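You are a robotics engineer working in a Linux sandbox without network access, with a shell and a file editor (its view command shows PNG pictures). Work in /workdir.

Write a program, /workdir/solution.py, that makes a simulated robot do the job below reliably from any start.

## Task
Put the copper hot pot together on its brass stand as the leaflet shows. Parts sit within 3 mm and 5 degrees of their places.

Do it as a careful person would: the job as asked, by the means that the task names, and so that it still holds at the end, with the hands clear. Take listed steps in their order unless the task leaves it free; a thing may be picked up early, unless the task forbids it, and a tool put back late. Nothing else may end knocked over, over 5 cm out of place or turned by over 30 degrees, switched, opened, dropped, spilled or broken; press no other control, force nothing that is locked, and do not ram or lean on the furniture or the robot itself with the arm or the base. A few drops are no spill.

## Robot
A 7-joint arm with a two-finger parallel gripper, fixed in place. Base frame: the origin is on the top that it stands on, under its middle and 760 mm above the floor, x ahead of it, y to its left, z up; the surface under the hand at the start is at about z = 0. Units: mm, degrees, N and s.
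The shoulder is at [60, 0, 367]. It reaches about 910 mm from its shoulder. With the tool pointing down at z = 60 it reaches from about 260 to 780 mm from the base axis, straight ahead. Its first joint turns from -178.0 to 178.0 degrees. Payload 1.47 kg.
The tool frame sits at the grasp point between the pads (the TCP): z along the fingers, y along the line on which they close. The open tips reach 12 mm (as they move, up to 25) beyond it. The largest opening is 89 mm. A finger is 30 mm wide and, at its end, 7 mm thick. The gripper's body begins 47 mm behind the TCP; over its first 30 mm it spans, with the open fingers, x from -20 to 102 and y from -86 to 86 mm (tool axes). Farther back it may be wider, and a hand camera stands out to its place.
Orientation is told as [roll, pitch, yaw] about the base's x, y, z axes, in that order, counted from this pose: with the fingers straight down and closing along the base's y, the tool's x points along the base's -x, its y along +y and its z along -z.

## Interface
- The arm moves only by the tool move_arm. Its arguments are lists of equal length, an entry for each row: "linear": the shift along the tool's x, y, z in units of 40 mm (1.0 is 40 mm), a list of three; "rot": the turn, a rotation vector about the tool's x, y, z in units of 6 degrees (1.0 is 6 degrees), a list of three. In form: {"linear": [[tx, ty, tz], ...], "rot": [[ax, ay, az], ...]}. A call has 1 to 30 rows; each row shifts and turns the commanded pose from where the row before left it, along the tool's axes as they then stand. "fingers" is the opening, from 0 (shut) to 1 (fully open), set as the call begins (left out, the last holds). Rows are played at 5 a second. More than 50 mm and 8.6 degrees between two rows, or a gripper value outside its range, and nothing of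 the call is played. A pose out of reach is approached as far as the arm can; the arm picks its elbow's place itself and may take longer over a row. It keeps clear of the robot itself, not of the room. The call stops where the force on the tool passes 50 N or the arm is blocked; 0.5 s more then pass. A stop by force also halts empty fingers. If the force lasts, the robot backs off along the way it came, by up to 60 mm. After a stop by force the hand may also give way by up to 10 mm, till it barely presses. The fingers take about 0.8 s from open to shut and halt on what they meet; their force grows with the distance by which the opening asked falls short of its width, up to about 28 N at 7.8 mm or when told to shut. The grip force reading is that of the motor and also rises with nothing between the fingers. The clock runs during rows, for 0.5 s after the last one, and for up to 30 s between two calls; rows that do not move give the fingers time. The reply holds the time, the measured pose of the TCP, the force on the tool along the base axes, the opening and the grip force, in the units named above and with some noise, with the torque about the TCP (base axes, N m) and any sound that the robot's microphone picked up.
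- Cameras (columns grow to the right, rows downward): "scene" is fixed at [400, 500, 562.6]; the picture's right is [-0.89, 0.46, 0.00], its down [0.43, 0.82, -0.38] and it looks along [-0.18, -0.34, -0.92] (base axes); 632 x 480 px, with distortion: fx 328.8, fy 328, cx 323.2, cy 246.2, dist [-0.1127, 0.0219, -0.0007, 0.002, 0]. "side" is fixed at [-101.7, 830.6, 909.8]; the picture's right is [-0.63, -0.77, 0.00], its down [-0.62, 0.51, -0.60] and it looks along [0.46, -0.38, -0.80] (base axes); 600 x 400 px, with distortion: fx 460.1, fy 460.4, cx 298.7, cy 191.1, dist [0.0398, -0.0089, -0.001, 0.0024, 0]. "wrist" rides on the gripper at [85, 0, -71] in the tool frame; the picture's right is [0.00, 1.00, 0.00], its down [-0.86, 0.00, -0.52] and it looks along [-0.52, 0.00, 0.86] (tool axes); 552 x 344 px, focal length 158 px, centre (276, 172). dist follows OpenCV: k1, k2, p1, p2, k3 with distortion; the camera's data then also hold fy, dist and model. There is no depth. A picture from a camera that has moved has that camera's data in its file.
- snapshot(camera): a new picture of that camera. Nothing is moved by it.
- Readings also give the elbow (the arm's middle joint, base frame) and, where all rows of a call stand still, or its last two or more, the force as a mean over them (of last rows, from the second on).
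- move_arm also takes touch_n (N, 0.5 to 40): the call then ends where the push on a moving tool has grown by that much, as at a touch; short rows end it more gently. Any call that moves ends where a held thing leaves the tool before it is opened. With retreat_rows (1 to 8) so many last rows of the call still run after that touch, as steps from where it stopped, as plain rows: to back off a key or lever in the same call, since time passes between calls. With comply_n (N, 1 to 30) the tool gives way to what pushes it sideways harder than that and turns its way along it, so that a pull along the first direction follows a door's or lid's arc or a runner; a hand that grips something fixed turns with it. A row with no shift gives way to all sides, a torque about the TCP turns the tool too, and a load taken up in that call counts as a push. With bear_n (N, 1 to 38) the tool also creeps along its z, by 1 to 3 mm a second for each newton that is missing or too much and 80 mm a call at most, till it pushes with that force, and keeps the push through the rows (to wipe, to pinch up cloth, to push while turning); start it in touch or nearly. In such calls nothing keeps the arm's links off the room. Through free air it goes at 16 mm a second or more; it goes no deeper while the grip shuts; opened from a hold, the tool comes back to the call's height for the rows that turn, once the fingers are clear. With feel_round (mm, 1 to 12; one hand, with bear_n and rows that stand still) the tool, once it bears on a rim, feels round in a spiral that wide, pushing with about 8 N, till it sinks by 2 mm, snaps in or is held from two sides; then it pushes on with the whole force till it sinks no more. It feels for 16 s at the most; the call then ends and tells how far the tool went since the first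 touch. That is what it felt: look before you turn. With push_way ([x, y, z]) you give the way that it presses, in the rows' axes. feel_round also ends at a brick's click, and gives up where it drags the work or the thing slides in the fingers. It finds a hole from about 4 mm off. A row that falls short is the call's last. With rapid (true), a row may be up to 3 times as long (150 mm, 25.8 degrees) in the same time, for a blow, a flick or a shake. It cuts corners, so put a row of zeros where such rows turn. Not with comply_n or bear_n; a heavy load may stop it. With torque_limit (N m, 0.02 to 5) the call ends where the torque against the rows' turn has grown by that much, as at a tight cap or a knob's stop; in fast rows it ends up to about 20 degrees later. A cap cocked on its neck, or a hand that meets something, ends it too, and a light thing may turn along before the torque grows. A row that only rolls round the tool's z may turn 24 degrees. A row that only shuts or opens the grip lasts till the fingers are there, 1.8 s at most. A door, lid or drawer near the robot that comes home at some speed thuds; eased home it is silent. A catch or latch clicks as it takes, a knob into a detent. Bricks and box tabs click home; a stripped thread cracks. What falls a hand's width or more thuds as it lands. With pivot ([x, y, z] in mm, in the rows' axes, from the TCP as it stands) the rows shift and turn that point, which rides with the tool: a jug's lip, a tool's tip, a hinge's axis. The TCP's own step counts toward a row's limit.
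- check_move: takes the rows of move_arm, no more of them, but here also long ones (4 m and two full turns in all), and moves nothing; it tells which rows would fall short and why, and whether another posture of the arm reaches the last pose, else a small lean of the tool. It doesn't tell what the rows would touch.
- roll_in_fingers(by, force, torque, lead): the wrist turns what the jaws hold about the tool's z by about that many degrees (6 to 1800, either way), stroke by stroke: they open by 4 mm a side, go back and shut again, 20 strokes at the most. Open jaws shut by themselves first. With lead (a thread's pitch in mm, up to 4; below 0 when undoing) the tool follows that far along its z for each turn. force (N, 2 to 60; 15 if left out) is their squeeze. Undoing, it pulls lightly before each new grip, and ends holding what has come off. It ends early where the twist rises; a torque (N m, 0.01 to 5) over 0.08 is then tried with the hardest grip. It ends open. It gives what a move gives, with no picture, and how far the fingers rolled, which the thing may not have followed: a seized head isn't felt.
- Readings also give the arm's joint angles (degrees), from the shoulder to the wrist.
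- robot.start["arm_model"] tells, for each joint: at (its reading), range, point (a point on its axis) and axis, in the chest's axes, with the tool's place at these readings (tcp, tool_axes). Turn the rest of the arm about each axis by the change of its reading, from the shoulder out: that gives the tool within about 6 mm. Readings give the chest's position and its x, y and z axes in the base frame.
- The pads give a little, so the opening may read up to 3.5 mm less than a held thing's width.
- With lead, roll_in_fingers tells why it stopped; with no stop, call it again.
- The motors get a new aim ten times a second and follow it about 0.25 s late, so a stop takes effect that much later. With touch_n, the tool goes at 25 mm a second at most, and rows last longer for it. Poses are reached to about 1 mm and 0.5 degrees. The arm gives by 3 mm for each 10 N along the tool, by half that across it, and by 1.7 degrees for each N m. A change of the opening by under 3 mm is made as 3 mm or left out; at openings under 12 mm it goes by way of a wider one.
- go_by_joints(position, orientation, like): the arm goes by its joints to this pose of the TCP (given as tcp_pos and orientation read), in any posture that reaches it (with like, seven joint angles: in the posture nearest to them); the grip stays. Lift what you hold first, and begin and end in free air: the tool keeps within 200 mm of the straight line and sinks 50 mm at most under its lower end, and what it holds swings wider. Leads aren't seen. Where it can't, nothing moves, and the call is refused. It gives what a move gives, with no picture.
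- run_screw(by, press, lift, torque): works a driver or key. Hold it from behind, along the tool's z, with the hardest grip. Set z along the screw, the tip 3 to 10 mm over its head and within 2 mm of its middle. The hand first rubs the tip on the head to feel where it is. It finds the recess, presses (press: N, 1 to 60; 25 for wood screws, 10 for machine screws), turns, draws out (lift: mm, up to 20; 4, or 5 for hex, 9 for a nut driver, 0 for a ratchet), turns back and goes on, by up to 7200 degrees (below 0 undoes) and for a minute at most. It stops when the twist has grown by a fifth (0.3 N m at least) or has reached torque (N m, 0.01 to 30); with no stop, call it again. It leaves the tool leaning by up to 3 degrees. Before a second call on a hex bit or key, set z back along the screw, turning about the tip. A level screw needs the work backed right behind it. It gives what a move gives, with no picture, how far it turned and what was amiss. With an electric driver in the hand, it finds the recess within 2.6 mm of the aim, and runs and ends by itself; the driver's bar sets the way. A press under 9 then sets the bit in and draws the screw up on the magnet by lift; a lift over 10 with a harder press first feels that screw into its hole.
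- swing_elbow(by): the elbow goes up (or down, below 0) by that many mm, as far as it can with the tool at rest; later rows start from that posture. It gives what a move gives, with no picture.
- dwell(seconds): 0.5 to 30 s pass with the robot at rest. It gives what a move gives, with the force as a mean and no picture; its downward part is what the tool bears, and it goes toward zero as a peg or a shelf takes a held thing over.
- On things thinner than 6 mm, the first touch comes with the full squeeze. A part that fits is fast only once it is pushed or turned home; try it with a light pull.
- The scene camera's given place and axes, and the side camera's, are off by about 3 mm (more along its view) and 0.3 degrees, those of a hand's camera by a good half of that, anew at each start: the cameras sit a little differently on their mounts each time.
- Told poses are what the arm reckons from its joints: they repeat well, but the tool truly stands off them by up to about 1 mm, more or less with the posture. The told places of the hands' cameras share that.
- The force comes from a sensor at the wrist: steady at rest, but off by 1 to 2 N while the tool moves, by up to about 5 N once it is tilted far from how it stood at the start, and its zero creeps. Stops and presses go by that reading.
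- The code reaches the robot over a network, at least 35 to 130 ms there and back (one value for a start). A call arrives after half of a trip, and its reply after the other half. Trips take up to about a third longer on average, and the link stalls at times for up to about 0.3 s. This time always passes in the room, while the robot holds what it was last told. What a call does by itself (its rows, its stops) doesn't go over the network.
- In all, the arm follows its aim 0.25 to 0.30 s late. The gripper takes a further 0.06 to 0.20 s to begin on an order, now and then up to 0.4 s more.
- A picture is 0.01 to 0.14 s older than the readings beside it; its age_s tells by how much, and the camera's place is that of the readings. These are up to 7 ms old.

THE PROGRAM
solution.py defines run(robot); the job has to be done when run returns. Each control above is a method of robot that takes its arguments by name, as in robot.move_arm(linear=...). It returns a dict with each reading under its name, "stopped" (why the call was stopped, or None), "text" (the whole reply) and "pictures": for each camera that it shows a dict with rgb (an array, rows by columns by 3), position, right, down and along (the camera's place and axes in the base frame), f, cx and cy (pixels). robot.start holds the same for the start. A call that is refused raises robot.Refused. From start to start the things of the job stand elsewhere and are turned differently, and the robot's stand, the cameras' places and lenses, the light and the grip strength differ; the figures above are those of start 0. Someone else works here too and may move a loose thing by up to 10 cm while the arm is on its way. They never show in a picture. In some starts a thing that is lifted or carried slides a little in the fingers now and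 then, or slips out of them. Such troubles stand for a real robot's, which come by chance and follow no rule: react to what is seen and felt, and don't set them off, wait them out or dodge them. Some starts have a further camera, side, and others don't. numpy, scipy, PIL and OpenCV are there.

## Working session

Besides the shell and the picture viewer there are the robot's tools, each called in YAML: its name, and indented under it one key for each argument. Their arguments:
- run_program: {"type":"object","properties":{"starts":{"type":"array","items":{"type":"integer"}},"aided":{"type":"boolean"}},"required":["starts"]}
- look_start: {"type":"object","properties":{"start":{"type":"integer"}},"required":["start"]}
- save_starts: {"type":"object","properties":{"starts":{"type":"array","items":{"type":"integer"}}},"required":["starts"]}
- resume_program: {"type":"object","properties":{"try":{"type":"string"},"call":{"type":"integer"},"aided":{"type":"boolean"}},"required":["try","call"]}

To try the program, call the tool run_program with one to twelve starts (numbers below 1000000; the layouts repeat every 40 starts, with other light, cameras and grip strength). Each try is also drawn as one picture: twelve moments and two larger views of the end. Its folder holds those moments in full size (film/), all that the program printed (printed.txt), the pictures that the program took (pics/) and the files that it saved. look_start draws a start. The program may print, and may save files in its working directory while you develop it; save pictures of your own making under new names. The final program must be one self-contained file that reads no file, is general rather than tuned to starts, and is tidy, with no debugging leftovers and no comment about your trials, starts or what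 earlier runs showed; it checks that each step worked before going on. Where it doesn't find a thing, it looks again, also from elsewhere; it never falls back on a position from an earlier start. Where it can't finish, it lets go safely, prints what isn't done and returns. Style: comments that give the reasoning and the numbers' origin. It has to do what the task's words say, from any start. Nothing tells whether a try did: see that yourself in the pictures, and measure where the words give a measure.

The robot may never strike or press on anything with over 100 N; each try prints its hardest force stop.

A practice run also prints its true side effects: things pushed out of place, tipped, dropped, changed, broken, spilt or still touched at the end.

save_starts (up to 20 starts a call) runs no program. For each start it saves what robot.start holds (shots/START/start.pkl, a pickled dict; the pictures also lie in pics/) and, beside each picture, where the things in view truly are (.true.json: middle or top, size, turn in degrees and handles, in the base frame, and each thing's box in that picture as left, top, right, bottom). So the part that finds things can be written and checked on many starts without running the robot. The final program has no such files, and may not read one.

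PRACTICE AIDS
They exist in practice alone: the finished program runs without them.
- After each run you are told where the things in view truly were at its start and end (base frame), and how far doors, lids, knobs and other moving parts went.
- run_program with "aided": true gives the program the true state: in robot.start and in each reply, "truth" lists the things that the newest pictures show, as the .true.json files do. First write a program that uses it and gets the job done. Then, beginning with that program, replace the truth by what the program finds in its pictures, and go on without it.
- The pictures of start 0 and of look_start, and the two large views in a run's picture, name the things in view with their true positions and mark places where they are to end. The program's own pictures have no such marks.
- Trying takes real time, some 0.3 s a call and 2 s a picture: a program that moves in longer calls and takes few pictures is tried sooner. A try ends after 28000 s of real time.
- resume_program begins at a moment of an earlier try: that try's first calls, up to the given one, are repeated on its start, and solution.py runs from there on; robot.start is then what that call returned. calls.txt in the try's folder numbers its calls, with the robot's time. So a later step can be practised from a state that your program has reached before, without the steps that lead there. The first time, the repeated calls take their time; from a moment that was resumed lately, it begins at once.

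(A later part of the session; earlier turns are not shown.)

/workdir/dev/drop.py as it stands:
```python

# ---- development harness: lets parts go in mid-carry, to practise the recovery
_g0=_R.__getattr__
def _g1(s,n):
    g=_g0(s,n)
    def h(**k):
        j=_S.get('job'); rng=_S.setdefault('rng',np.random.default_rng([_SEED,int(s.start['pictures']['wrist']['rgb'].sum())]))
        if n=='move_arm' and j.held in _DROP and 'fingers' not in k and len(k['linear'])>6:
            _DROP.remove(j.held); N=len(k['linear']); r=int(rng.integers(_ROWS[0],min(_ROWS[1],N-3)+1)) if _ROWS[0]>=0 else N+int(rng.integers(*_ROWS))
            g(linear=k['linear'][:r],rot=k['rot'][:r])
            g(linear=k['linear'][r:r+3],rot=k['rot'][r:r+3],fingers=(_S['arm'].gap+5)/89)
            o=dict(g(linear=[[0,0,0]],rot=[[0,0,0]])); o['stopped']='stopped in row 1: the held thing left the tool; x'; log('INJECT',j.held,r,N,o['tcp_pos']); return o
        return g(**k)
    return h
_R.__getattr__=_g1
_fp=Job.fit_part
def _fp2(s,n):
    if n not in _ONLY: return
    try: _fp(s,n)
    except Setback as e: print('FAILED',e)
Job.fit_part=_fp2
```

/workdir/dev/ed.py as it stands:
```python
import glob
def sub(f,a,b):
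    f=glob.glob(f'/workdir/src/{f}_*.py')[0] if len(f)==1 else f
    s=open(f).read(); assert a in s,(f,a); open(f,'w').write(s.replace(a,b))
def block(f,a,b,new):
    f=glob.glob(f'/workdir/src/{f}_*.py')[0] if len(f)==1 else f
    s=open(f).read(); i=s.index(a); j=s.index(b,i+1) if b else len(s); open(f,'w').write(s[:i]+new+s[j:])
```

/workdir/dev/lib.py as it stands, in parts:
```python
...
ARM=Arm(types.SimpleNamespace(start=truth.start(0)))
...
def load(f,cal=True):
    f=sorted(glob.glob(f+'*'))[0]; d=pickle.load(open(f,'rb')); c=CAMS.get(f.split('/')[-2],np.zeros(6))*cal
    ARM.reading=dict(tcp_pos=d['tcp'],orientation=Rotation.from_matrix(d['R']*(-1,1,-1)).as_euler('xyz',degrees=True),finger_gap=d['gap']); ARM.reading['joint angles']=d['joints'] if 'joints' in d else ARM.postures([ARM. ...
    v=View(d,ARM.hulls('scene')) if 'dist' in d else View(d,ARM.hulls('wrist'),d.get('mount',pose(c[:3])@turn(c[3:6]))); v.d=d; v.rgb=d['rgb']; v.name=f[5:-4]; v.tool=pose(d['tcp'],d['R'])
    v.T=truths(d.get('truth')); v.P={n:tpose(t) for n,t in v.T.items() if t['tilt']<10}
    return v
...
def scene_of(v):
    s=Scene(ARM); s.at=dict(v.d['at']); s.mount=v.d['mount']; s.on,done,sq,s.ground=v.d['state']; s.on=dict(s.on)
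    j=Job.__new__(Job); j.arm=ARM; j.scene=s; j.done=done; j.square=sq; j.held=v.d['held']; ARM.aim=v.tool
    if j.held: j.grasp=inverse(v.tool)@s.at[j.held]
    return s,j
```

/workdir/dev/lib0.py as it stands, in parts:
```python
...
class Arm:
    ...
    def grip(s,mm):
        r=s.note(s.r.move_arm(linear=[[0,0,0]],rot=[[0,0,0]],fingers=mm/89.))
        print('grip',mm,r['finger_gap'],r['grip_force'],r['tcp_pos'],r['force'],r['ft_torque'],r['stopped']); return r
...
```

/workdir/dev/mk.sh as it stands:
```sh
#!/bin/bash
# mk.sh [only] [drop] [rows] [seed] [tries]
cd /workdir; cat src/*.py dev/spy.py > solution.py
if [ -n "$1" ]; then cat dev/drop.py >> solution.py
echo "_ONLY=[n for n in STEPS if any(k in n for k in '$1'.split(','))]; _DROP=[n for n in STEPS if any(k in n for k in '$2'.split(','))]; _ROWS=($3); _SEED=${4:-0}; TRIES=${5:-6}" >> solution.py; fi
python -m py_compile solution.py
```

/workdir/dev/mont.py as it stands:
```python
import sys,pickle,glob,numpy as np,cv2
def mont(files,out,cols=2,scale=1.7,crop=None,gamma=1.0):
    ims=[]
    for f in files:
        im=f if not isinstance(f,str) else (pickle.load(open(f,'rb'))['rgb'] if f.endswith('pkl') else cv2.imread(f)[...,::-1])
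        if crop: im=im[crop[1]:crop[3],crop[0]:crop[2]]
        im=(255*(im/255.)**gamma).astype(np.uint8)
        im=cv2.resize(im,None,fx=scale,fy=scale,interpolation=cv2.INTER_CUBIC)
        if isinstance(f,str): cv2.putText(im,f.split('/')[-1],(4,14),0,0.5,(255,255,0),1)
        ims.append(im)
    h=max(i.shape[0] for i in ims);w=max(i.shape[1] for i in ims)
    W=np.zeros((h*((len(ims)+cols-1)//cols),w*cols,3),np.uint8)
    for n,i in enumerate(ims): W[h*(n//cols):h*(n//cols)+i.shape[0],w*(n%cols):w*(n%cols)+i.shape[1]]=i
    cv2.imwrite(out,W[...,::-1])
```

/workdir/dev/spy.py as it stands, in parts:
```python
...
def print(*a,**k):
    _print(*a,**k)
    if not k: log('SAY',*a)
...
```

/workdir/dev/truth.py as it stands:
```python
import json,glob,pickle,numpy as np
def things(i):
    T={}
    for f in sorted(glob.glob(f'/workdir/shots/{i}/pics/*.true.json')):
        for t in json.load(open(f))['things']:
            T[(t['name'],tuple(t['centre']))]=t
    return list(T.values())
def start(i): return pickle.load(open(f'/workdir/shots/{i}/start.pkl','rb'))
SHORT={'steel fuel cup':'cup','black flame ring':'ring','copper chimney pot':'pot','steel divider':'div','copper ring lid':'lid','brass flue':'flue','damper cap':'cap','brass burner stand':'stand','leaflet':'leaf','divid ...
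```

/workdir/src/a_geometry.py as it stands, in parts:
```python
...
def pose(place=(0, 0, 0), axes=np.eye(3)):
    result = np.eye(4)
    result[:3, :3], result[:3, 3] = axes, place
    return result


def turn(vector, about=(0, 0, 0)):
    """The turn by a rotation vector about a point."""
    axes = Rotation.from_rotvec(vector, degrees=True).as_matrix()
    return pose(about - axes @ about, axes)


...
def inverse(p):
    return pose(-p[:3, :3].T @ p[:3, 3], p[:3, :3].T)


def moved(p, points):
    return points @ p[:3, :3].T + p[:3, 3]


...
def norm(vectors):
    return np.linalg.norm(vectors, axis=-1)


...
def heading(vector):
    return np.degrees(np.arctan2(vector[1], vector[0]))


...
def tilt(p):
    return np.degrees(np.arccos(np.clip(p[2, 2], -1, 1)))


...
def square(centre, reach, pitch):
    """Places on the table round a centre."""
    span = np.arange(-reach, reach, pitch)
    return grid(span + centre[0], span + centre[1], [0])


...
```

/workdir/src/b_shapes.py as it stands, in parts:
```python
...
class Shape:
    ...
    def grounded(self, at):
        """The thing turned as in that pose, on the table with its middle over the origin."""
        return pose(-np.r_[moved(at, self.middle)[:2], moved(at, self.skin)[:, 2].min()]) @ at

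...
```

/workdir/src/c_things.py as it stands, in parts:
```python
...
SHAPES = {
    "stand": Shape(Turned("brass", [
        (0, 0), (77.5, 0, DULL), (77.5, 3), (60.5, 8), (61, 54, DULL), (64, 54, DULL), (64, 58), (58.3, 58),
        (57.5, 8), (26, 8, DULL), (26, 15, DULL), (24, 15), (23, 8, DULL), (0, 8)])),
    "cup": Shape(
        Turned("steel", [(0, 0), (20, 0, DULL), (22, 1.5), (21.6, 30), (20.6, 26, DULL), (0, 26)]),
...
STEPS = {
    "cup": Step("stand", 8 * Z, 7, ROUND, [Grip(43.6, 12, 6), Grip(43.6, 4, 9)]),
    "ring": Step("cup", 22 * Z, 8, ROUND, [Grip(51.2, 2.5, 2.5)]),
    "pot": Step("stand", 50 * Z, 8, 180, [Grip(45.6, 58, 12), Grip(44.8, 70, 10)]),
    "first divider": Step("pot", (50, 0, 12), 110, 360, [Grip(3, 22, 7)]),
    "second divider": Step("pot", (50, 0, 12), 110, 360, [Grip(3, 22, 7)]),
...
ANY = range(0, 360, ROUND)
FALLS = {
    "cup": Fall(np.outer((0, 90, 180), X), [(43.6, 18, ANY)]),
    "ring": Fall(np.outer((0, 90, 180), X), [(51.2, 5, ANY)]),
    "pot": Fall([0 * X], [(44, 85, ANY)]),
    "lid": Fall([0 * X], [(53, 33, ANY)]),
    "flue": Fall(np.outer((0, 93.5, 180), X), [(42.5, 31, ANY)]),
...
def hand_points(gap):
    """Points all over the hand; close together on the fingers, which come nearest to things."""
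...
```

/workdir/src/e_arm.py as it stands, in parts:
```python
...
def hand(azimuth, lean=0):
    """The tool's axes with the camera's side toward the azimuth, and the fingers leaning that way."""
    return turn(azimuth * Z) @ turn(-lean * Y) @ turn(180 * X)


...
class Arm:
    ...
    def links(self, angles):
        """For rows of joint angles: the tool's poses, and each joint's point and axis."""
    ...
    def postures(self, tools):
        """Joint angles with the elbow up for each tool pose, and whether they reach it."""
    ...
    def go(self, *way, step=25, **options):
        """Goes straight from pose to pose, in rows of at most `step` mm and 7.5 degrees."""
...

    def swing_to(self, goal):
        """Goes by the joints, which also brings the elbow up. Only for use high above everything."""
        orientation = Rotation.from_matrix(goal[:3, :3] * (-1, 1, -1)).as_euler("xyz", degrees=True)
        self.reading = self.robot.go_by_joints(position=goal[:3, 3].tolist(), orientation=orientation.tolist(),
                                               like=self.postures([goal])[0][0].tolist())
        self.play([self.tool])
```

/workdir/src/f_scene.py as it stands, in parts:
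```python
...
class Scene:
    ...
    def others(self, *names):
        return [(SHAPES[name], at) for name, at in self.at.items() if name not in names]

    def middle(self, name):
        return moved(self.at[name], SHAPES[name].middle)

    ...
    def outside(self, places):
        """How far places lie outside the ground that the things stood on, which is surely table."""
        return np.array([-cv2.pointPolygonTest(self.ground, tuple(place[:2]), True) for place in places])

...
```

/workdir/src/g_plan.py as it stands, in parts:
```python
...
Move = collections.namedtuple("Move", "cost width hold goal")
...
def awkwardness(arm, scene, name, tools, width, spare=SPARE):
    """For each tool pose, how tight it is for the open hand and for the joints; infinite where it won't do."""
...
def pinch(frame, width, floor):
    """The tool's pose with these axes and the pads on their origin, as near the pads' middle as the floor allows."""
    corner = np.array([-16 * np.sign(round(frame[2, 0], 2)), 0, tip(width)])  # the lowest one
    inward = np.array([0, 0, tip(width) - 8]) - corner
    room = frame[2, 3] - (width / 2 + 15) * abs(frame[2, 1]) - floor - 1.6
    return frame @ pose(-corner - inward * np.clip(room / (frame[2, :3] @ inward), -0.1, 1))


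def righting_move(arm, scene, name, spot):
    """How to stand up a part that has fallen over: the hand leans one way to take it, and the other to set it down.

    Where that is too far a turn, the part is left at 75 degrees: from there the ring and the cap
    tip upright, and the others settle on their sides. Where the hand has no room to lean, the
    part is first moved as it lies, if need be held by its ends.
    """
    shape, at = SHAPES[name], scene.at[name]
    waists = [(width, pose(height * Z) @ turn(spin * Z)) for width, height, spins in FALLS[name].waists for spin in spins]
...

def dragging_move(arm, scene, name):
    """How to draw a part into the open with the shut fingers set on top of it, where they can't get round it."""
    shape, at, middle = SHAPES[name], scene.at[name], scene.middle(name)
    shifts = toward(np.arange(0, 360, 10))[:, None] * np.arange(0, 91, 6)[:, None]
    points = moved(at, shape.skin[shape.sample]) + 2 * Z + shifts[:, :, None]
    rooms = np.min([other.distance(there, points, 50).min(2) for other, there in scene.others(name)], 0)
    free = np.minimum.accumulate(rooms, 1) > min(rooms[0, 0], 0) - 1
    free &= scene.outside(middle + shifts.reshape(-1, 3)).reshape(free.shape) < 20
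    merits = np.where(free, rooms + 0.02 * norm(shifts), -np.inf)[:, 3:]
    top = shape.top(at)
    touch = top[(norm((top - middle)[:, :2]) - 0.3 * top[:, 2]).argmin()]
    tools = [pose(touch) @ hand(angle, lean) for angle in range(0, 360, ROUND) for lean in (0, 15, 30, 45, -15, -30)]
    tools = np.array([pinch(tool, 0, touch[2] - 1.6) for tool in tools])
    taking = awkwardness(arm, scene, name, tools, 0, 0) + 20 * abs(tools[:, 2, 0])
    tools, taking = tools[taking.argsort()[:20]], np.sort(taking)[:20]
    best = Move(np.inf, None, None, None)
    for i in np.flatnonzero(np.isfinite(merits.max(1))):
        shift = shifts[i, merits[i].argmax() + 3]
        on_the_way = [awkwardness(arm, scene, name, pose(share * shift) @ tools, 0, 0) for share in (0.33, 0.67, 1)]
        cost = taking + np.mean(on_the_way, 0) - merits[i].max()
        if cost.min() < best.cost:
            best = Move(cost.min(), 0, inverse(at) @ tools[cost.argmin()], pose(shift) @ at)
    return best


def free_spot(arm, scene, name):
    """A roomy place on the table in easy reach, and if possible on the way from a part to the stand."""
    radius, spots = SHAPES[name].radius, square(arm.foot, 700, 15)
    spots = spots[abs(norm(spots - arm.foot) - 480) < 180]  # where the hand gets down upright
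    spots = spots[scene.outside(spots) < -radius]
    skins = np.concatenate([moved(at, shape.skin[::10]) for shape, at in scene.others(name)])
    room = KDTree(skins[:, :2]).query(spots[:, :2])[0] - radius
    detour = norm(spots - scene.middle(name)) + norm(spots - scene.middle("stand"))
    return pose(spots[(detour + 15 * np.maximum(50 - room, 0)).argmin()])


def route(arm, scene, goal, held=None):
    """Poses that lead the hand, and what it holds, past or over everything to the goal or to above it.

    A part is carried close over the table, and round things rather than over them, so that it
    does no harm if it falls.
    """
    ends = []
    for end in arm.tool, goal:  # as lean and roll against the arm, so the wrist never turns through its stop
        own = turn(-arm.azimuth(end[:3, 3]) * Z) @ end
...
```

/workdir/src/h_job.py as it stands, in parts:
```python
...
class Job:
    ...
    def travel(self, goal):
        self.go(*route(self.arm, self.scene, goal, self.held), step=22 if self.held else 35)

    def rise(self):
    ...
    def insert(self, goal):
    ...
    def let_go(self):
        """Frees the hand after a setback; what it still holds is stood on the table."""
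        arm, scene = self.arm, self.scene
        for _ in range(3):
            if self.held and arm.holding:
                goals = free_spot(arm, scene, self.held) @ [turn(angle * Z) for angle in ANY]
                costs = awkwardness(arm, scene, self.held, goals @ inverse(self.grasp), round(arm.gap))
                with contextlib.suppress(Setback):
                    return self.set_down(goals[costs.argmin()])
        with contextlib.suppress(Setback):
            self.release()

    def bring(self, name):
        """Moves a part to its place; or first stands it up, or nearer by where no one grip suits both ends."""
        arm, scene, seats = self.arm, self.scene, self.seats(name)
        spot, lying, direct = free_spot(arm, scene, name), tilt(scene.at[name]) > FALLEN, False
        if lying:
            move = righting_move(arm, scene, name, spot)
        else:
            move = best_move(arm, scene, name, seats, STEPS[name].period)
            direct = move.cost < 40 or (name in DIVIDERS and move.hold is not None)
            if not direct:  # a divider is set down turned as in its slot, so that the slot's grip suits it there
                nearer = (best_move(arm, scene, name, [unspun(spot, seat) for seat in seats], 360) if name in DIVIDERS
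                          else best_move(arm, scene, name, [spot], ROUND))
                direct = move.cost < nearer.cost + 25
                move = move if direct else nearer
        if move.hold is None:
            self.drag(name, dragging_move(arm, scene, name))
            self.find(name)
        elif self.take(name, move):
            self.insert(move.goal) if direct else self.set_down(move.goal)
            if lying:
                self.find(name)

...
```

```bash
cd /workdir; for s in 26 35; do echo == $s; grep -n "" runs/024_start$s/log.txt | sed -n '/move first divider/,$p' | cut -c1-230 | head -60; done
```

```text
== 26
44:[029 t196 c89] move first divider 10.2 3 ('lean 0', [101.0, 51.0], '[563.    2.1  62.4] yaw -50.6 tilt 0.0')
45:[031 t217 c95] refit rack True [0.78] [0.8 0.6 0.5] [0. 0. 0.]
46:[031 t217 c95] refit first divider True [0.63, 0.64] [-0.1  0.1 -0.3] [ 0.  0. -0.]
47:[033 t226 c101] take first divider True q 0.59 gap 2.8 [-0.1, -0.2, 0.1]
48:[033 t226 c101]   grasp [-0.8  0.5 46.6] true-bel [-0.6  0.1 -0.3] tilt 0 yaw -69
49:[033 t226 c102] STOP stopped in row 7: the held thing left the tool; the commanded pose is now the measured one [552.9, 188.1, 93.4] [-0.1, -0.4, -0.1]
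50:[033 t228 c102] SAY Setback with the first divider: the held thing left the tool.
51:[037 t257 c114] search first divider 0.06 [547.9 189.1  -0.1] yaw -60.3 tilt 0.3
52:[037 t257 c114] search first divider 0.48 [524.  234.6  11.8] yaw -67.6 tilt 54.0
53:[037 t257 c114] search first divider 0.49 [524.1 235.   12. ] yaw -66.8 tilt 54.9
54:[037 t257 c114] FIND first divider [524.1 235.   12. ] yaw -66.8 tilt 54.9 true-bel [-0.6 -0.4 -0.2] tilt 54 yaw -68 cpu 107
55:[037 t257 c114] right first divider 62.0 (np.float64(13.0), np.float64(67.0), [[-26.0, 30.0, 119.0], [64.0, 84.0, -135.0]], '[695.1  80.1   0. ] yaw 90.0 tilt 0.0')
56:[039 t299 c119] refit first divider True [0.39, 0.32] [ 0.1 -0.4 -0.1] [ 0.   0.  -0.3]
57:[041 t311 c127] take first divider True q 0.56 gap 3.2 [-0.1, -0.4, -0.1]
58:[041 t311 c127]   grasp [-19.    0.4  18.1] true-bel [-1.   0.1 -0.5] tilt 54 yaw -67
59:[041 t311 c128] STOP stopped in row 30: the arm was blocked (forearm on something outside); the commanded pose is now the measured one [699.5, 68.6, 53.4] [0.0, -0.5, -0.5]
60:[041 t319 c128] SAY Setback with the first divider: the arm was blocked (forearm on something outside).
61:[041 t319 c129] STOP stopped in row 16: the arm was blocked (forearm on something outside); the commanded pose is now the measured one [690.8, 60.8, 188.6] [0.3, -0.6, -0.8]
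62:[041 t323 c130] STOP stopped in row 3: the arm was blocked (forearm on something outside); the commanded pose is now the measured one [692.7, 53.6, 199.1] [0.1, -0.6, -0.9]
63:[041 t325 c131] STOP stopped in row 3: the arm was blocked (forearm on something outside); the commanded pose is now the measured one [690.8, 46.6, 207.5] [0.3, -0.7, -0.8]
64:[045 t355 c142] search first divider 0.02 [697.9  45.8   0.2] yaw 2.3 tilt 2.1
65:[045 t355 c142] search first divider 0.32 [768.5  95.   25.4] yaw 130.0 tilt 90.0
66:[045 t355 c142] search first divider 0.27 [771.3  91.4  30.9] yaw 114.1 tilt 95.7
67:[051 t419 c165] FIND first divider [700.3  45.8   0.1] yaw 2.3 tilt 2.1 true-bel [-232.  -228.    -5.6] tilt 0 yaw 111 cpu 91
68:[051 t419 c165] SAY Setback with the first divider: the first divider is nowhere to be seen.
69:[055 t446 c176] search first divider 0.02 [697.   47.5   0.2] yaw 4.0 tilt 2.1
70:[055 t446 c176] search first divider 0.3 [569.9 -38.   41.2] yaw 24.8 tilt 180.0
71:[055 t446 c176] search first divider 0 None
72:[061 t508 c199] FIND first divider [700.3  45.8   0.1] yaw 2.3 tilt 2.1 true-bel [-232.  -228.    -6.4] tilt 0 yaw 111 cpu 78
73:[061 t508 c199] SAY Setback with the first divider: the first divider is nowhere to be seen.
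74:[065 t536 c210] search first divider 0.01 [698.2  44.2   0.1] yaw 3.2 tilt 2.1
75:[065 t536 c210] search first divider 0.36 [587.5 -12.6  11.3] yaw -149.6 tilt 54.0
76:[065 t536 c210] search first divider 0.24 [755.8 109.2  43.3] yaw -46.6 tilt 174.7
77:[071 t598 c233] FIND first divider [700.3  45.8   0.1] yaw 2.3 tilt 2.1 true-bel [-232.8 -227.2   -6. ] tilt 0 yaw 111 cpu 82
78:[071 t598 c233] SAY Setback with the first divider: the first divider is nowhere to be seen.
79:[075 t624 c244] search first divider 0.0 [696.8  46.5   0.2] yaw 3.7 tilt 2.1
80:[075 t624 c244] search first divider 0.3 [771.4  91.4   8.2] yaw 130.3 tilt 54.0
81:[075 t624 c244] search first divider 0 None
82:[081 t688 c267] FIND first divider [700.3  45.8   0.1] yaw 2.3 tilt 2.1 true-bel [-232.4 -227.6   -7.2] tilt 0 yaw 111 cpu 87
83:[081 t688 c267] SAY Setback with the first divider: the first divider is nowhere to be seen.
84:[085 t715 c278] search first divider 0.0 [698.   47.8   0.1] yaw 3.0 tilt 2.1
85:[085 t715 c278] search first divider 0.3 [772.5  90.5   9.8] yaw 130.3 tilt 54.0
86:[085 t715 c278] search first divider 0 None
87:[091 t777 c301] FIND first divider [700.3  45.8   0.1] yaw 2.3 tilt 2.1 true-bel [-233.2 -226.8   -5.2] tilt 0 yaw 111 cpu 90
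88:[091 t777 c301] SAY Setback with the first divider: the first divider is nowhere to be seen.
89:[095 t805 c312] search first divider 0.02 [696.3  46.6   0.2] yaw 2.6 tilt 2.1
90:[095 t805 c312] search first divider 0.3 [772.   90.6   8.5] yaw 130.5 tilt 54.0
91:[095 t805 c312] search first divider 0 None
92:[101 t864 c335] FIND first divider [700.3  45.8   0.1] yaw 2.3 tilt 2.1 true-bel [-232.8 -227.2   -7.2] tilt 0 yaw 111 cpu 75
93:[101 t864 c335] SAY Setback with the first divider: the first divider is nowhere to be seen.
94:[105 t891 c346] search first divider 0.01 [697.2  49.1   0.1] yaw 1.8 tilt 2.1
95:[105 t891 c346] search first divider 0.3 [772.4  90.8   8. ] yaw 130.2 tilt 54.0
96:[105 t891 c346] search first divider 0 None
97:[111 t952 c369] FIND first divider [700.3  45.8   0.1] yaw 2.3 tilt 2.1 true-bel [-232.8 -227.2   -7.2] tilt 0 yaw 111 cpu 70
98:[111 t952 c369] SAY Setback with the first divider: the first divider is nowhere to be seen.
99:[115 t979 c380] search first divider 0.01 [697.4  43.6   0.2] yaw 2.4 tilt 2.1
100:[115 t979 c380] search first divider 0.3 [772.3  90.3   8.8] yaw 130.3 tilt 54.0
101:[115 t979 c380] search first divider 0.25 [783.4  77.5  28.2] yaw 141.6 tilt 93.4
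102:[121 t1044 c403] FIND first divider [700.3  45.8   0.1] yaw 2.3 tilt 2.1 true-bel [-232.4 -227.6   -6. ] tilt 0 yaw 111 cpu 69
103:[121 t1044 c403] SAY Setback with the first divider: the first divider is nowhere to be seen.
== 35
60:[030 t254 c138] move first divider 9.0 3 ('lean 0', [-86.0, 51.0], '[562.    1.3  62.1] yaw -51.2 tilt 0.0')
61:[032 t270 c143] refit rack True [0.81] [-1.9 -2.6  0.4] [ 0.   0.  -0.3]
62:[032 t270 c143] refit first divider True [0.53, 0.54] [-0.1  0.  -0.1] [0.  0.  0.1]
63:[034 t278 c149] take first divider True q 0.65 gap 2.8 [-0.2, 0.3, -0.2]
64:[034 t278 c149]   grasp [-0.2  0.7 46.8] true-bel [ 0.4 -0.7 -0.2] tilt 0 yaw 114
65:[034 t278 c150] STOP stopped in row 5: the held thing left the tool; the commanded pose is now the measured one [496.1, 199.8, 93.7] [0.2, 0.6, -0.5]
66:[034 t280 c150] SAY Setback with the first divider: the held thing left the tool.
67:[038 t304 c161] search first divider 0.09 [493.4 203.5  18.5] yaw 90.1 tilt 0.3
68:[038 t304 c161] search first divider 0.83 [421.6 196.3   1.6] yaw 119.8 tilt 90.0
69:[038 t304 c161] FIND first divider [421.6 196.3   1.6] yaw 119.8 tilt 90.0 true-bel [-1.2  1.  -0.4] tilt 90 yaw 120 cpu 52
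70:[038 t304 c161] right first divider 29.0 (np.float64(8.0), np.float64(8.0), [[-0.0, 26.0, -1.0], [-55.0, 7.0, -78.0]], '[427.7 144.9   1.5] yaw -120.2 tilt 90.0')
71:[040 t346 c166] refit first divider True [0.82, 0.83] [-0.4 -0.4  0. ] [-0.  0.  0.]
72:[042 t359 c174] take first divider True q 0.75 gap 52.4 [-0.3, 0.1, 3.1]
73:[042 t359 c174]   grasp [-15.2   0.6  25.1] true-bel [-1.5 -0.5 -0.2] tilt 90 yaw 120
74:[042 t367 c177] lower first divider 0.1 [0.1, 0.1, 0.0] True gap 52.4 off [0.  0.7]
75:[046 t390 c188] search first divider 0.77 [429.5 144.7   1.9] yaw -120.2 tilt 90.0
76:[046 t390 c188] FIND first divider [429.5 144.7   1.9] yaw -120.2 tilt 90.0 true-bel [-0.7  0.3 -0.1] tilt 90 yaw -120 cpu 1
77:[046 t390 c188] right first divider 31.0 (np.float64(8.0), np.float64(8.0), [[-54.0, 7.0, -78.0], [-55.0, 7.0, -78.0]], '[427.7 144.9   1.5] yaw -120.2 tilt 90.0')
78:[048 t402 c193] refit first divider True [0.8, 0.8] [ 0.2 -0.2  0. ] [ 0.  -0.  -0.1]
79:[050 t419 c201] take first divider True q 0.79 gap 52.4 [-1.2, -0.1, 5.7]
80:[050 t419 c201]   grasp [-14.5   0.4  24.8] true-bel [ 0.6 -0.3  0.8] tilt 90 yaw -120
81:[050 t424 c204] lower first divider 0.2 [-0.2, 0.6, -0.4] True gap 52.4 off [-0.5  0.7]
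82:[054 t446 c215] search first divider 0.76 [428.4 144.5   1.6] yaw -120.3 tilt 90.0
83:[054 t446 c215] FIND first divider [428.4 144.5   1.6] yaw -120.3 tilt 90.0 true-bel [-0.7  0.1 -0.4] tilt 90 yaw -120 cpu 1
84:[054 t446 c215] right first divider 33.0 (np.float64(8.0), np.float64(8.0), [[-54.0, 7.0, -78.0], [-55.0, 7.0, -78.0]], '[427.7 144.9   1.5] yaw -120.3 tilt 90.0')
85:[056 t459 c220] refit first divider True [0.79, 0.79] [-0.2 -0.2  0.4] [ 0.  -0.  -0.2]
86:[058 t476 c228] take first divider True q 0.81 gap 52.4 [-0.7, -0.3, 3.0]
87:[058 t476 c228]   grasp [-15.6  -0.   24.6] true-bel [ 0.6  0.4 -0. ] tilt 90 yaw -120
88:[058 t476 c229] STOP stopped in row 2: the held thing left the tool; the commanded pose is now the measured one [412.3, 154.7, 43.8] [0.2, 0.4, -0.5]
89:[058 t477 c229] SAY Setback with the first divider: the held thing left the tool.
90:[062 t500 c240] search first divider 0.77 [427.6 141.3   1.9] yaw -122.5 tilt 90.0
91:[062 t500 c240] FIND first divider [427.6 141.3   1.9] yaw -122.5 tilt 90.0 true-bel [-1.1  0.8 -0.1] tilt 90 yaw -122 cpu 1
92:[062 t500 c240] right first divider 31.3 (np.float64(8.0), np.float64(8.0), [[-54.0, 7.0, -76.0], [-59.0, 5.0, -87.0]], '[429.6 149.    1.5] yaw -107.5 tilt 90.0')
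93:[064 t512 c245] refit first divider True [0.79, 0.79] [-0.2 -0.3  0. ] [ 0.  -0.  -0.2]
94:[066 t529 c253] take first divider True q 0.8 gap 52.4 [1.2, 0.0, 2.4]
95:[066 t529 c253]   grasp [-14.    0.1  24.8] true-bel [ 0.2 -0.2 -0.1] tilt 90 yaw -123
96:[066 t534 c256] lower first divider 0.2 [0.3, 0.5, 0.0] True gap 52.4 off [-0.4 -0.4]
97:[070 t556 c267] search first divider 0.8 [430.9 148.2   1.8] yaw -107.4 tilt 90.0
98:[070 t556 c267] FIND first divider [430.9 148.2   1.8] yaw -107.4 tilt 90.0 true-bel [-1.1  0.8 -0.2] tilt 90 yaw -107 cpu 1
99:[070 t556 c267] right first divider 33.3 (np.float64(8.0), np.float64(8.0), [[-59.0, 5.0, -88.0], [-59.0, 5.0, -87.0]], '[429.6 149.1   1.5] yaw -107.4 tilt 90.0')
100:[072 t568 c272] refit first divider True [0.8, 0.8] [-0.1 -0.2  0.1] [-0.   0.   0.4]
101:[074 t585 c281] take first divider True q 0.8 gap 52.4 [-0.2, 1.1, 5.2]
102:[074 t585 c281]   grasp [-14.9   0.1  24.9] true-bel [0.6 0.1 0.9] tilt 90 yaw -107
103:[074 t590 c284] lower first divider 0.7 [-0.1, 0.3, 0.2] True gap 52.4 off [ 0.4 -0.1]
104:[078 t613 c295] search first divider 0.8 [429.2 148.9   1.8] yaw -107.4 tilt 90.0
105:[078 t613 c295] FIND first divider [429.2 148.9   1.8] yaw -107.4 tilt 90.0 true-bel [-0.6  0.2 -0.2] tilt 90 yaw -107 cpu 1
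106:[078 t613 c295] right first divider 33.1 (np.float64(8.0), np.float64(8.0), [[-59.0, 5.0, -87.0], [-59.0, 5.0, -87.0]], '[429.6 149.1   1.5] yaw -107.4 tilt 90.0')
107:[080 t625 c300] refit first divider True [0.8, 0.81] [ 0.3 -0.   0.1] [-0.  -0.   0.3]
108:[082 t642 c309] take first divider True q 0.8 gap 52.4 [1.2, 0.4, 3.8]
109:[082 t642 c309]   grasp [-14.3  -0.   24.8] true-bel [ 0.8 -0.4 -0.2] tilt 90 yaw -107
110:[082 t647 c312] lower first divider 0.3 [0.1, 0.4, -0.4] True gap 52.4 off [-0.3  0.2]
111:[086 t669 c323] search first divider 0.8 [429.8 148.9   1.7] yaw -107.8 tilt 90.0
112:[086 t669 c323] FIND first divider [429.8 148.9   1.7] yaw -107.8 tilt 90.0 true-bel [-1.1  0.7 -0.3] tilt 90 yaw -108 cpu 1
113:[086 t669 c323] right first divider 33.9 (np.float64(8.0), np.float64(8.0), [[-59.0, 5.0, -87.0], [-59.0, 5.0, -87.0]], '[429.5 148.9   1.5] yaw -107.8 tilt 90.0')
114:[088 t681 c328] refit first divider True [0.82, 0.82] [0.  0.  0.4] [-0. -0. -0.]
115:[090 t700 c337] take first divider True q 0.79 gap 52.4 [-0.7, -0.2, 5.6]
116:[090 t700 c337]   grasp [-15.4  -0.   24.7] true-bel [ 0.5 -0.2 -0. ] tilt 90 yaw -108
117:[090 t700 c338] STOP stopped in row 2: the held thing left the tool; the commanded pose is now the measured one [411.4, 154.0, 42.2] [0.3, 0.4, -0.4]
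118:[090 t701 c338] SAY Setback with the first divider: the held thing left the tool.
119:[094 t724 c349] search first divider 0.8 [431.9 146.5   1.8] yaw -108.0 tilt 90.0
```

```bash
cd /workdir; sed -n '126,134p' runs/024_start26/calls.txt | cut -c1-300; ls runs/024_start26/film; cat dev/lib.py; cat dev/t6.py
```

```text
126 310.9 s move_arm
127 311.0 s snapshot
128 318.7 s move_arm
129 323.3 s move_arm
130 325.1 s move_arm
131 327.1 s move_arm
132 328.5 s move_arm
133 330.3 s move_arm
134 336.7 s move_arm
00_0s.png
01_45s.png
02_89s.png
03_139s.png
04_209s.png
05_323s.png
06_413s.png
07_591s.png
08_838s.png
09_1012s.png
10_1130s.png
11_1229s.png
import sys,pickle,glob,time,os; sys.path.insert(0,'/workdir/dev'); os.chdir('/workdir')
for f in sorted(glob.glob('/workdir/src/*.py')): exec(compile(open(f).read(),f,'exec'))
from mont import mont
from truth import SHORT
np.set_printoptions(precision=2,suppress=True,linewidth=200)
CAMS=pickle.load(open('/workdir/dev/cams.pkl','rb'))
import types,truth
ARM=Arm(types.SimpleNamespace(start=truth.start(0)))
def tpose(t): return pose(np.array(t['centre'])-Z*t['size'][2]/2)@turn(Z*t['yaw'])
def truths(L):
    T={}
    for t in L or []:
        n={'div':'first divider','leaf':'leaflet'}.get(SHORT[t['name']],SHORT[t['name']])
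        T['second divider' if n in T else n]=t
    return T
def load(f,cal=True):
    f=sorted(glob.glob(f+'*'))[0]; d=pickle.load(open(f,'rb')); c=CAMS.get(f.split('/')[-2],np.zeros(6))*cal
    ARM.reading=dict(tcp_pos=d['tcp'],orientation=Rotation.from_matrix(d['R']*(-1,1,-1)).as_euler('xyz',degrees=True),finger_gap=d['gap']); ARM.reading['joint angles']=d['joints'] if 'joints' in d else ARM.postures([ARM.tool])[0][0]
    v=View(d,ARM.hulls('scene')) if 'dist' in d else View(d,ARM.hulls('wrist'),d.get('mount',pose(c[:3])@turn(c[3:6]))); v.d=d; v.rgb=d['rgb']; v.name=f[5:-4]; v.tool=pose(d['tcp'],d['R'])
    v.T=truths(d.get('truth')); v.P={n:tpose(t) for n,t in v.T.items() if t['tilt']<10}
    return v
def oth(v,n): return [(SHAPES[m],p) for m,p in v.P.items() if m!=n]
def draw(v,items,s=4,half=None,g=.7,text='',others=[]):
    im=cv2.resize((255*(v.rgb/255.)**g).astype(np.uint8),None,fx=s,fy=s,interpolation=cv2.INTER_CUBIC)
    for n,at in items:
        for p in (v.project(v.outline(SHAPES[n],at,others)[0])+.5)*s-.5: cv2.circle(im,tuple(np.round(p).astype(int)),int(s>2),(0,255,0),-1)
    if half:
        c=v.project(moved(items[0][1],SHAPES[items[0][0]].middle)); c=np.clip(c,0,[551,343])*s; im=cv2.getRectSubPix(im,(int(2*half*s),)*2,tuple(np.round(c)+.5))
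    cv2.putText(im,text,(4,14),0,.45,(255,255,0)); return im
def scene_of(v):
    s=Scene(ARM); s.at=dict(v.d['at']); s.mount=v.d['mount']; s.on,done,sq,s.ground=v.d['state']; s.on=dict(s.on)
    j=Job.__new__(Job); j.arm=ARM; j.scene=s; j.done=done; j.square=sq; j.held=v.d['held']; ARM.aim=v.tool
    if j.held: j.grasp=inverse(v.tool)@s.at[j.held]
    return s,j
from lib import *
v=load(sys.argv[1]); s,j=scene_of(v); n='flue'
spot=free_spot(ARM,s,n); print(spot[:3,3])
aw=awkwardness
def awk(*a):
    r=aw(*a); ang,re=ARM.postures(a[3]); print(len(r),re.sum(),np.isfinite(r).sum(),r.min())
    for t,k in zip(a[3],re):
        if abs(t[2,1])<.1 and t[2,2]<-.8:
            P=moved(t,hand_points(a[4]+SPARE)); d={m:SHAPES[m].distance(p,P) for m,p in s.at.items() if m!=n}; m=min(d,key=lambda m:d[m].min())
            print(t[:3,2],t[:3,0],k,m,d[m].min().round(1),hand_points(a[4]+SPARE)[d[m].argmin()],P[:,2].min().round(1))
    return r
import lib; lib.awkwardness=awk
t=time.time(); m=righting_move(ARM,s,n,spot); print(m.cost,time.time()-t)
```

View /workdir/runs/024_start26/film.png

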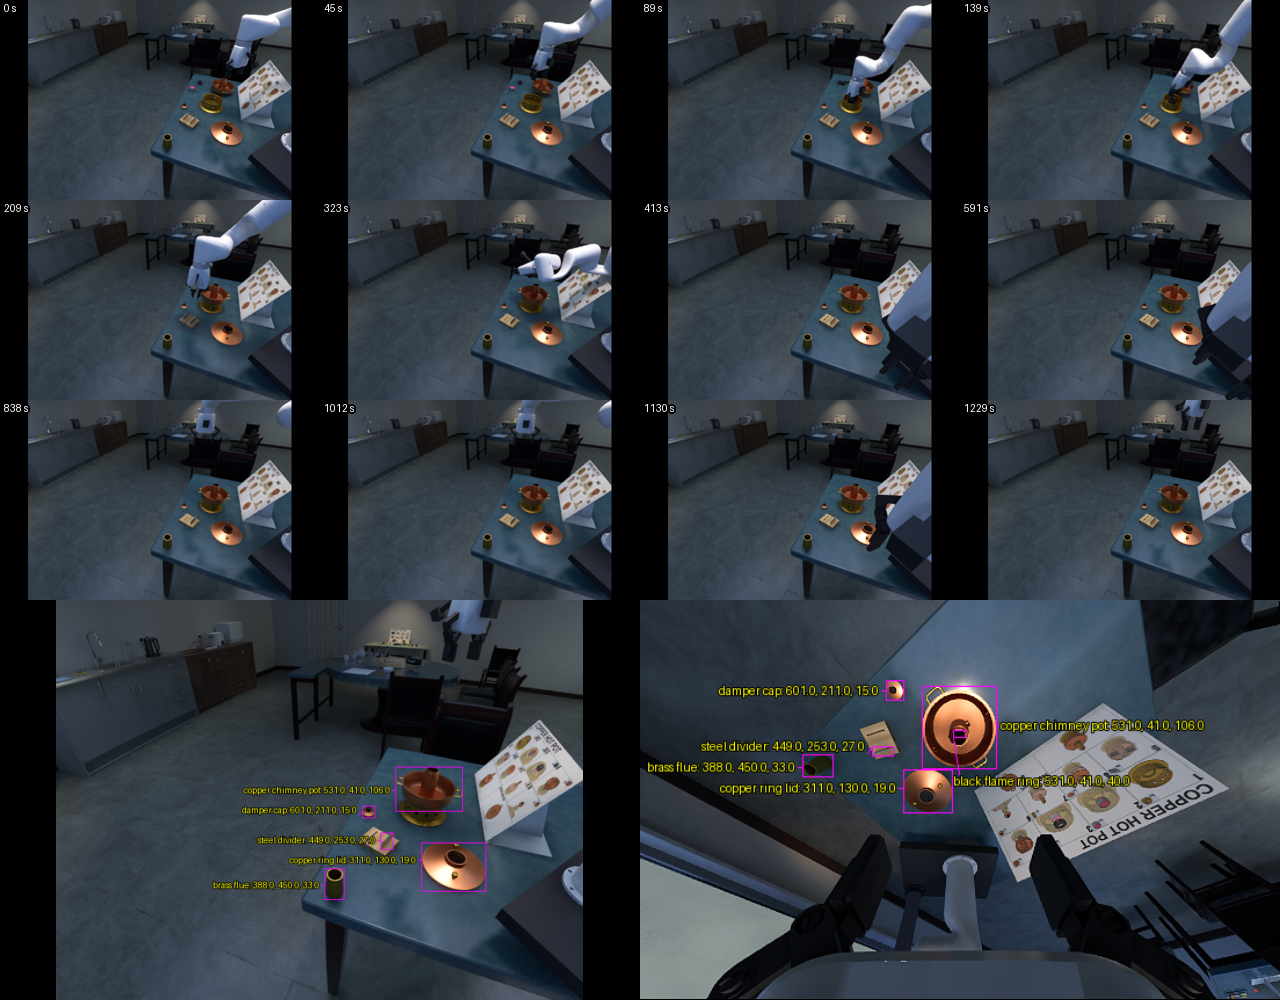

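```bash
cd /workdir; cat > dev/t8.py <<'EOF'
from lib import *
rows=[]
for f in sorted(glob.glob(f'runs/{sys.argv[1]}/v_*.pkl')):
    d=pickle.load(open(f,'rb'))
    if 'dist' in d: continue
    t=pose(d['tcp'],d['R']); q=np.array([d['joints']]); a,ok=ARM.postures([t])
    e=ARM.links(q)[1][0,3]; e2=ARM.links(a)[1][0,3]
    rows.append((norm(e-e2),(e-e2)[2],180-tilt(t),f[5:],q[0],a[0],e))
rows.sort(key=lambda r:-r[0])
print(np.percentile([r[0] for r in rows],[50,90,99]),np.percentile([r[1] for r in rows],[1,10,50,90]))
seen=set()
for r in rows:
    if r[3][:11] in seen: continue
    seen.add(r[3][:11]); print(round(r[0]),round(r[1]),round(r[2]),r[3],r[4].round(),r[5].round(),r[6].round())
EOF
python dev/t8.py '024*'
```

```text
[ 27.26  90.76 173.81] [-64.81 -17.58  -1.61   0.  ]
216 -87 0 024_start34/v_064_check.pkl [-97. -47.  84. 116.  49.  77.  50.] [  5.   3.   0. 119.   0.  58.  85.] [138. 203. 570.]
196 -70 0 024_start33/v_065_take.pkl [-11.  48.  63. 123. -60.  50. -40.] [ 50.  23.   0. 128.   0.  29. -80.] [299.   1. 545.]
175 -64 0 024_start36/v_049_insert.pkl [-44.  44.  75. 107. -47.  67. -81.] [  17.   17.    0.  110.    0.   52. -112.] [ 249. -113.  568.]
140 -40 0 024_start30/v_073_sightings.pkl [ -41.   45.   48.  110.  -46.   47. -105.] [   3.   32.    0.  113.    0.   35. -135.] [ 262. -122.  548.]
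130 -33 0 024_start32/v_024_take.pkl [ 36.  36. -56. 116.  40.  49.  40.] [-16.  21.   0. 119.   0.  40.  67.] [244.  78. 588.]
128 -48 0 024_start28/v_028_take.pkl [ 20.  57. -53.  81.  47.  66.  87.] [-16.  43.   0.  84.  -0.  54. 112.] [322.  49. 500.]
125 -47 0 024_start26/v_043_sightings.pkl [ 38.  61. -51.  79.  49.  64. 110.] [  4.  47.   0.  82.   0.  51. 135.] [301. 134. 480.]
124 -30 0 024_start29/v_039_take.pkl [ 14.  46. -38. 113.  47.  38.  61.] [-23.  37.   0. 116.  -0.  27.  92.] [302.  28. 539.]
92 -22 0 024_start31/v_058_take.pkl [ 30.  52.  35.  88. -35.  52. -68.] [ 57.  45.   0.  89.  -0.  45. -88.] [269. 153. 514.]
91 -14 0 024_start35/v_115_sightings.pkl [ -33.   21.   52.  145.  -38.   27. -107.] [  24.   12.    0.  147.   -1.   21. -135.] [195. -39. 630.]
```

```bash
cd /workdir; cat > /tmp/e4.py <<'EOF'
import sys; sys.path.insert(0,'/workdir/dev')
from ed import *
block('g','def righting_move','def dragging_move','''def righting_move(arm, scene, name):
    """How to stand up a part that has fallen over: the hand leans one way to take it, and the other to set it down.

    Where that is too far a turn, the part is left at 75 degrees: from there the ring and the cap
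    tip upright, and the others settle on their sides. Where the hand has no room to lean, the
    part is first moved as it lies, if need be held by its ends, to where there is.
    """
    shape, at, spots = SHAPES[name], scene.at[name], free_spots(arm, scene, name, 6)
    waists = [(width, pose(height * Z) @ turn(spin * Z), (75, -75) if tilt(at) > 110 else (0,))
              for width, height, spins in FALLS[name].waists for spin in spins]
    ends = [(shape.height, pose(shape.middle) @ turn(angle * X), ()) for angle in (90, -90)]
    slope = max(0.15, *sorted(abs((at @ frame)[2, 1]) for _, frame, _ in waists)[:2])  # the fingers close level
    floor = max(moved(at, shape.skin)[:, 2].min(), 0)

    def everywhere(stance):
        return np.concatenate(spots[:, None] @ [turn(angle * Z) for angle in ANY] @ shape.grounded(stance))

    def costs(tools, width):  # steep leans are the least sure
        if tilt(tools[0]) < 110 or moved(tools[0], hand_points(width))[:, 2].min() < 0:
            return np.full(len(tools), np.inf)
        return awkwardness(arm, scene, name, tools, width) + 30 * tools[:, 2, 0] ** 4

    lying = np.r_[[at], everywhere(at)]
    best, onward, holds = Move(np.inf, None, None, None), np.inf, []
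    for width, frame, slants in [grip for grip in waists + ends if abs((at @ grip[1])[2, 1]) <= slope]:
        for lean in np.arange(0, 360, 7.5):
            held = inverse(at) @ pinch(at @ frame @ hand(0, lean), width, floor)
            taking = costs(lying @ held, width)
            holds.append((width, held, taking))
            for slant in slants if taking.min() < np.inf else ():
                goals = everywhere(turn(slant * Y) @ inverse(frame))
                setting = costs(goals @ held, width)
                onward = np.minimum(onward, taking + setting.min())
                if taking[0] + setting.min() < best.cost:
                    best = Move(taking[0] + setting.min(), width, held, goals[setting.argmin()])
    for width, held, taking in holds:
        totals = 20 + taking[0] + taking + onward
        if totals.min() < best.cost:
            best = Move(totals.min(), width, held, lying[totals.argmin()])
    return best


''')
block('g','def free_spot','def route','''def free_spots(arm, scene, name, count):
    """Roomy places on the table in easy reach; first those on the way from a part to the stand."""
    radius, spots = SHAPES[name].radius, square(arm.foot, 700, 15)
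    spots = spots[abs(norm(spots - arm.foot) - 480) < 180]  # where the hand gets down upright
    spots = spots[scene.outside(spots) < -radius]
    skins = np.concatenate([moved(at, shape.skin[::10]) for shape, at in scene.others(name)])
    room = KDTree(skins[:, :2]).query(spots[:, :2])[0] - radius
    cost = norm(spots - scene.middle(name)) + norm(spots - scene.middle("stand")) + 15 * np.maximum(50 - room, 0)
    chosen = []
    for _ in range(count):
        chosen.append(spots[cost.argmin()])
        cost[norm(spots - chosen[-1]) < 80] = np.inf
    return np.array([pose(spot) for spot in chosen])


''')
sub('h','free_spot(arm, scene, self.held) @','free_spots(arm, scene, self.held, 1) @')
sub('h','spot, lying, direct = free_spot(arm, scene, name), tilt','spot, lying, direct = free_spots(arm, scene, name, 1)[0], tilt')
sub('h','righting_move(arm, scene, name, spot)','righting_move(arm, scene, name)')
sub('h','''        self.go(*route(self.arm, self.scene, goal, self.held), step=22 if self.held else 35)
''','''        way = route(self.arm, self.scene, goal, self.held)
        for leg in np.array_split(way, 1 + int(3 * norm((goal - self.arm.tool)[:3, 2]))):  # by 20 degrees of lean
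            self.go(*leg, step=22 if self.held else 35)
            self.arm.raise_elbow()
''')
sub('e','''    def swing_to(self''','''    def raise_elbow(self):
        """The elbow drifts to one side as the hand turns, but the plans count on it being at its highest."""
        if norm(self.links(self.postures([self.tool])[0])[1][0, 3] - self.reading["elbow"]) > 50:
            with contextlib.suppress(self.robot.Refused):
                self.reading = self.robot.swing_elbow(by=200)

    def swing_to(self''')
EOF
python /tmp/e4.py; cat > dev/t6.py <<'EOF'
from lib import *
v=load(sys.argv[1]); s,j=scene_of(v); n=[k for k in STEPS if sys.argv[2] in k][0]
print(free_spots(ARM,s,n,6)[:,:3,3])
for i in range(3):
    t=time.time(); m=righting_move(ARM,s,n); print(m.cost,time.time()-t)
    if m.hold is None: break
    T=np.array([s.at[n]@m.hold,m.goal@m.hold]); print(m.width,np.degrees(np.arcsin(T[:,2,0])),ARM.postures(T)[0].round(),m.goal[:3,3],tilt(m.goal),heading(m.goal[:,0]))
    s.at[n]=m.goal
    if tilt(m.goal)<10: break
EOF
python dev/t6.py runs/024_start35/v_039 first; python dev/t6.py runs/024_start26/v_038 first; python -c "
import sys; sys.path.insert(0,'dev')
from lib import *
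print(ARM.links(np.array([ARM.robot.start['joint angles']]))[1][0], ARM.robot.start['elbow'])"
```

```text
[[ 410.  155.    0.]
 [ 380.  230.    0.]
 [ 380.   65.    0.]
 [ 365.  -25.    0.]
 [ 695.   50.    0.]
 [ 500. -115.    0.]]
83.71950148212342 10.376914024353027
52 [-7.5 -7.5] [[ 29.  34.   0. 128.  -0.  26.  -1.]
 [-15.  35.   0. 127.  20.  21.  56.]] [500.07 -94.5    1.5 ] 89.99999999999999 -0.18651868745134956
30.254788756025597 10.80120325088501
52 [-37.5  52.5] [[-29.  44.   0. 110.  41.  54.  28.]
 [-15.  59.   0. 140.  13. -71.   5.]] [ 530. -190.    0.] 0.0 59.999999999999986
[[ 695.   80.    0.]
 [ 665.  -40.    0.]
 [ 605. -100.    0.]
 [ 335.  290.    0.]
 [ 530. -130.    0.]
 [ 530.  185.    0.]]
23.869044461757873 7.516054391860962
3 [-5.06 -5.06] [[ 26.  39.   0. 116. -12.  26. -76.]
 [ 47.  27.   0. 137.  -3.  20.  -3.]] [345.36 303.2   11.83] 54.93825838188299 -126.79733638150799
2.8544105847470616 7.223870515823364
3 [ 24.93 -30.  ] [[ 44.  34.   0. 157.  -5. -35.  -4.]
 [-14.  57.   0.  80.   1.  73.   1.]] [ 545. -115.    0.] 0.0 165.00000000000003
[[ 60.     0.   367.  ]
 [ 60.     0.   367.  ]
 [ 29.73 -25.01 657.42]
 [ 66.6   11.62 664.39]
 [298.83 239.66 532.41]
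 [298.83 239.66 532.41]
 [353.24 292.7  435.38]] [67.0, 12.0, 664.0]
```

```bash
cd /workdir; dev/mk.sh pot,div div 4,9 1 8
```

```text
(no output)
```

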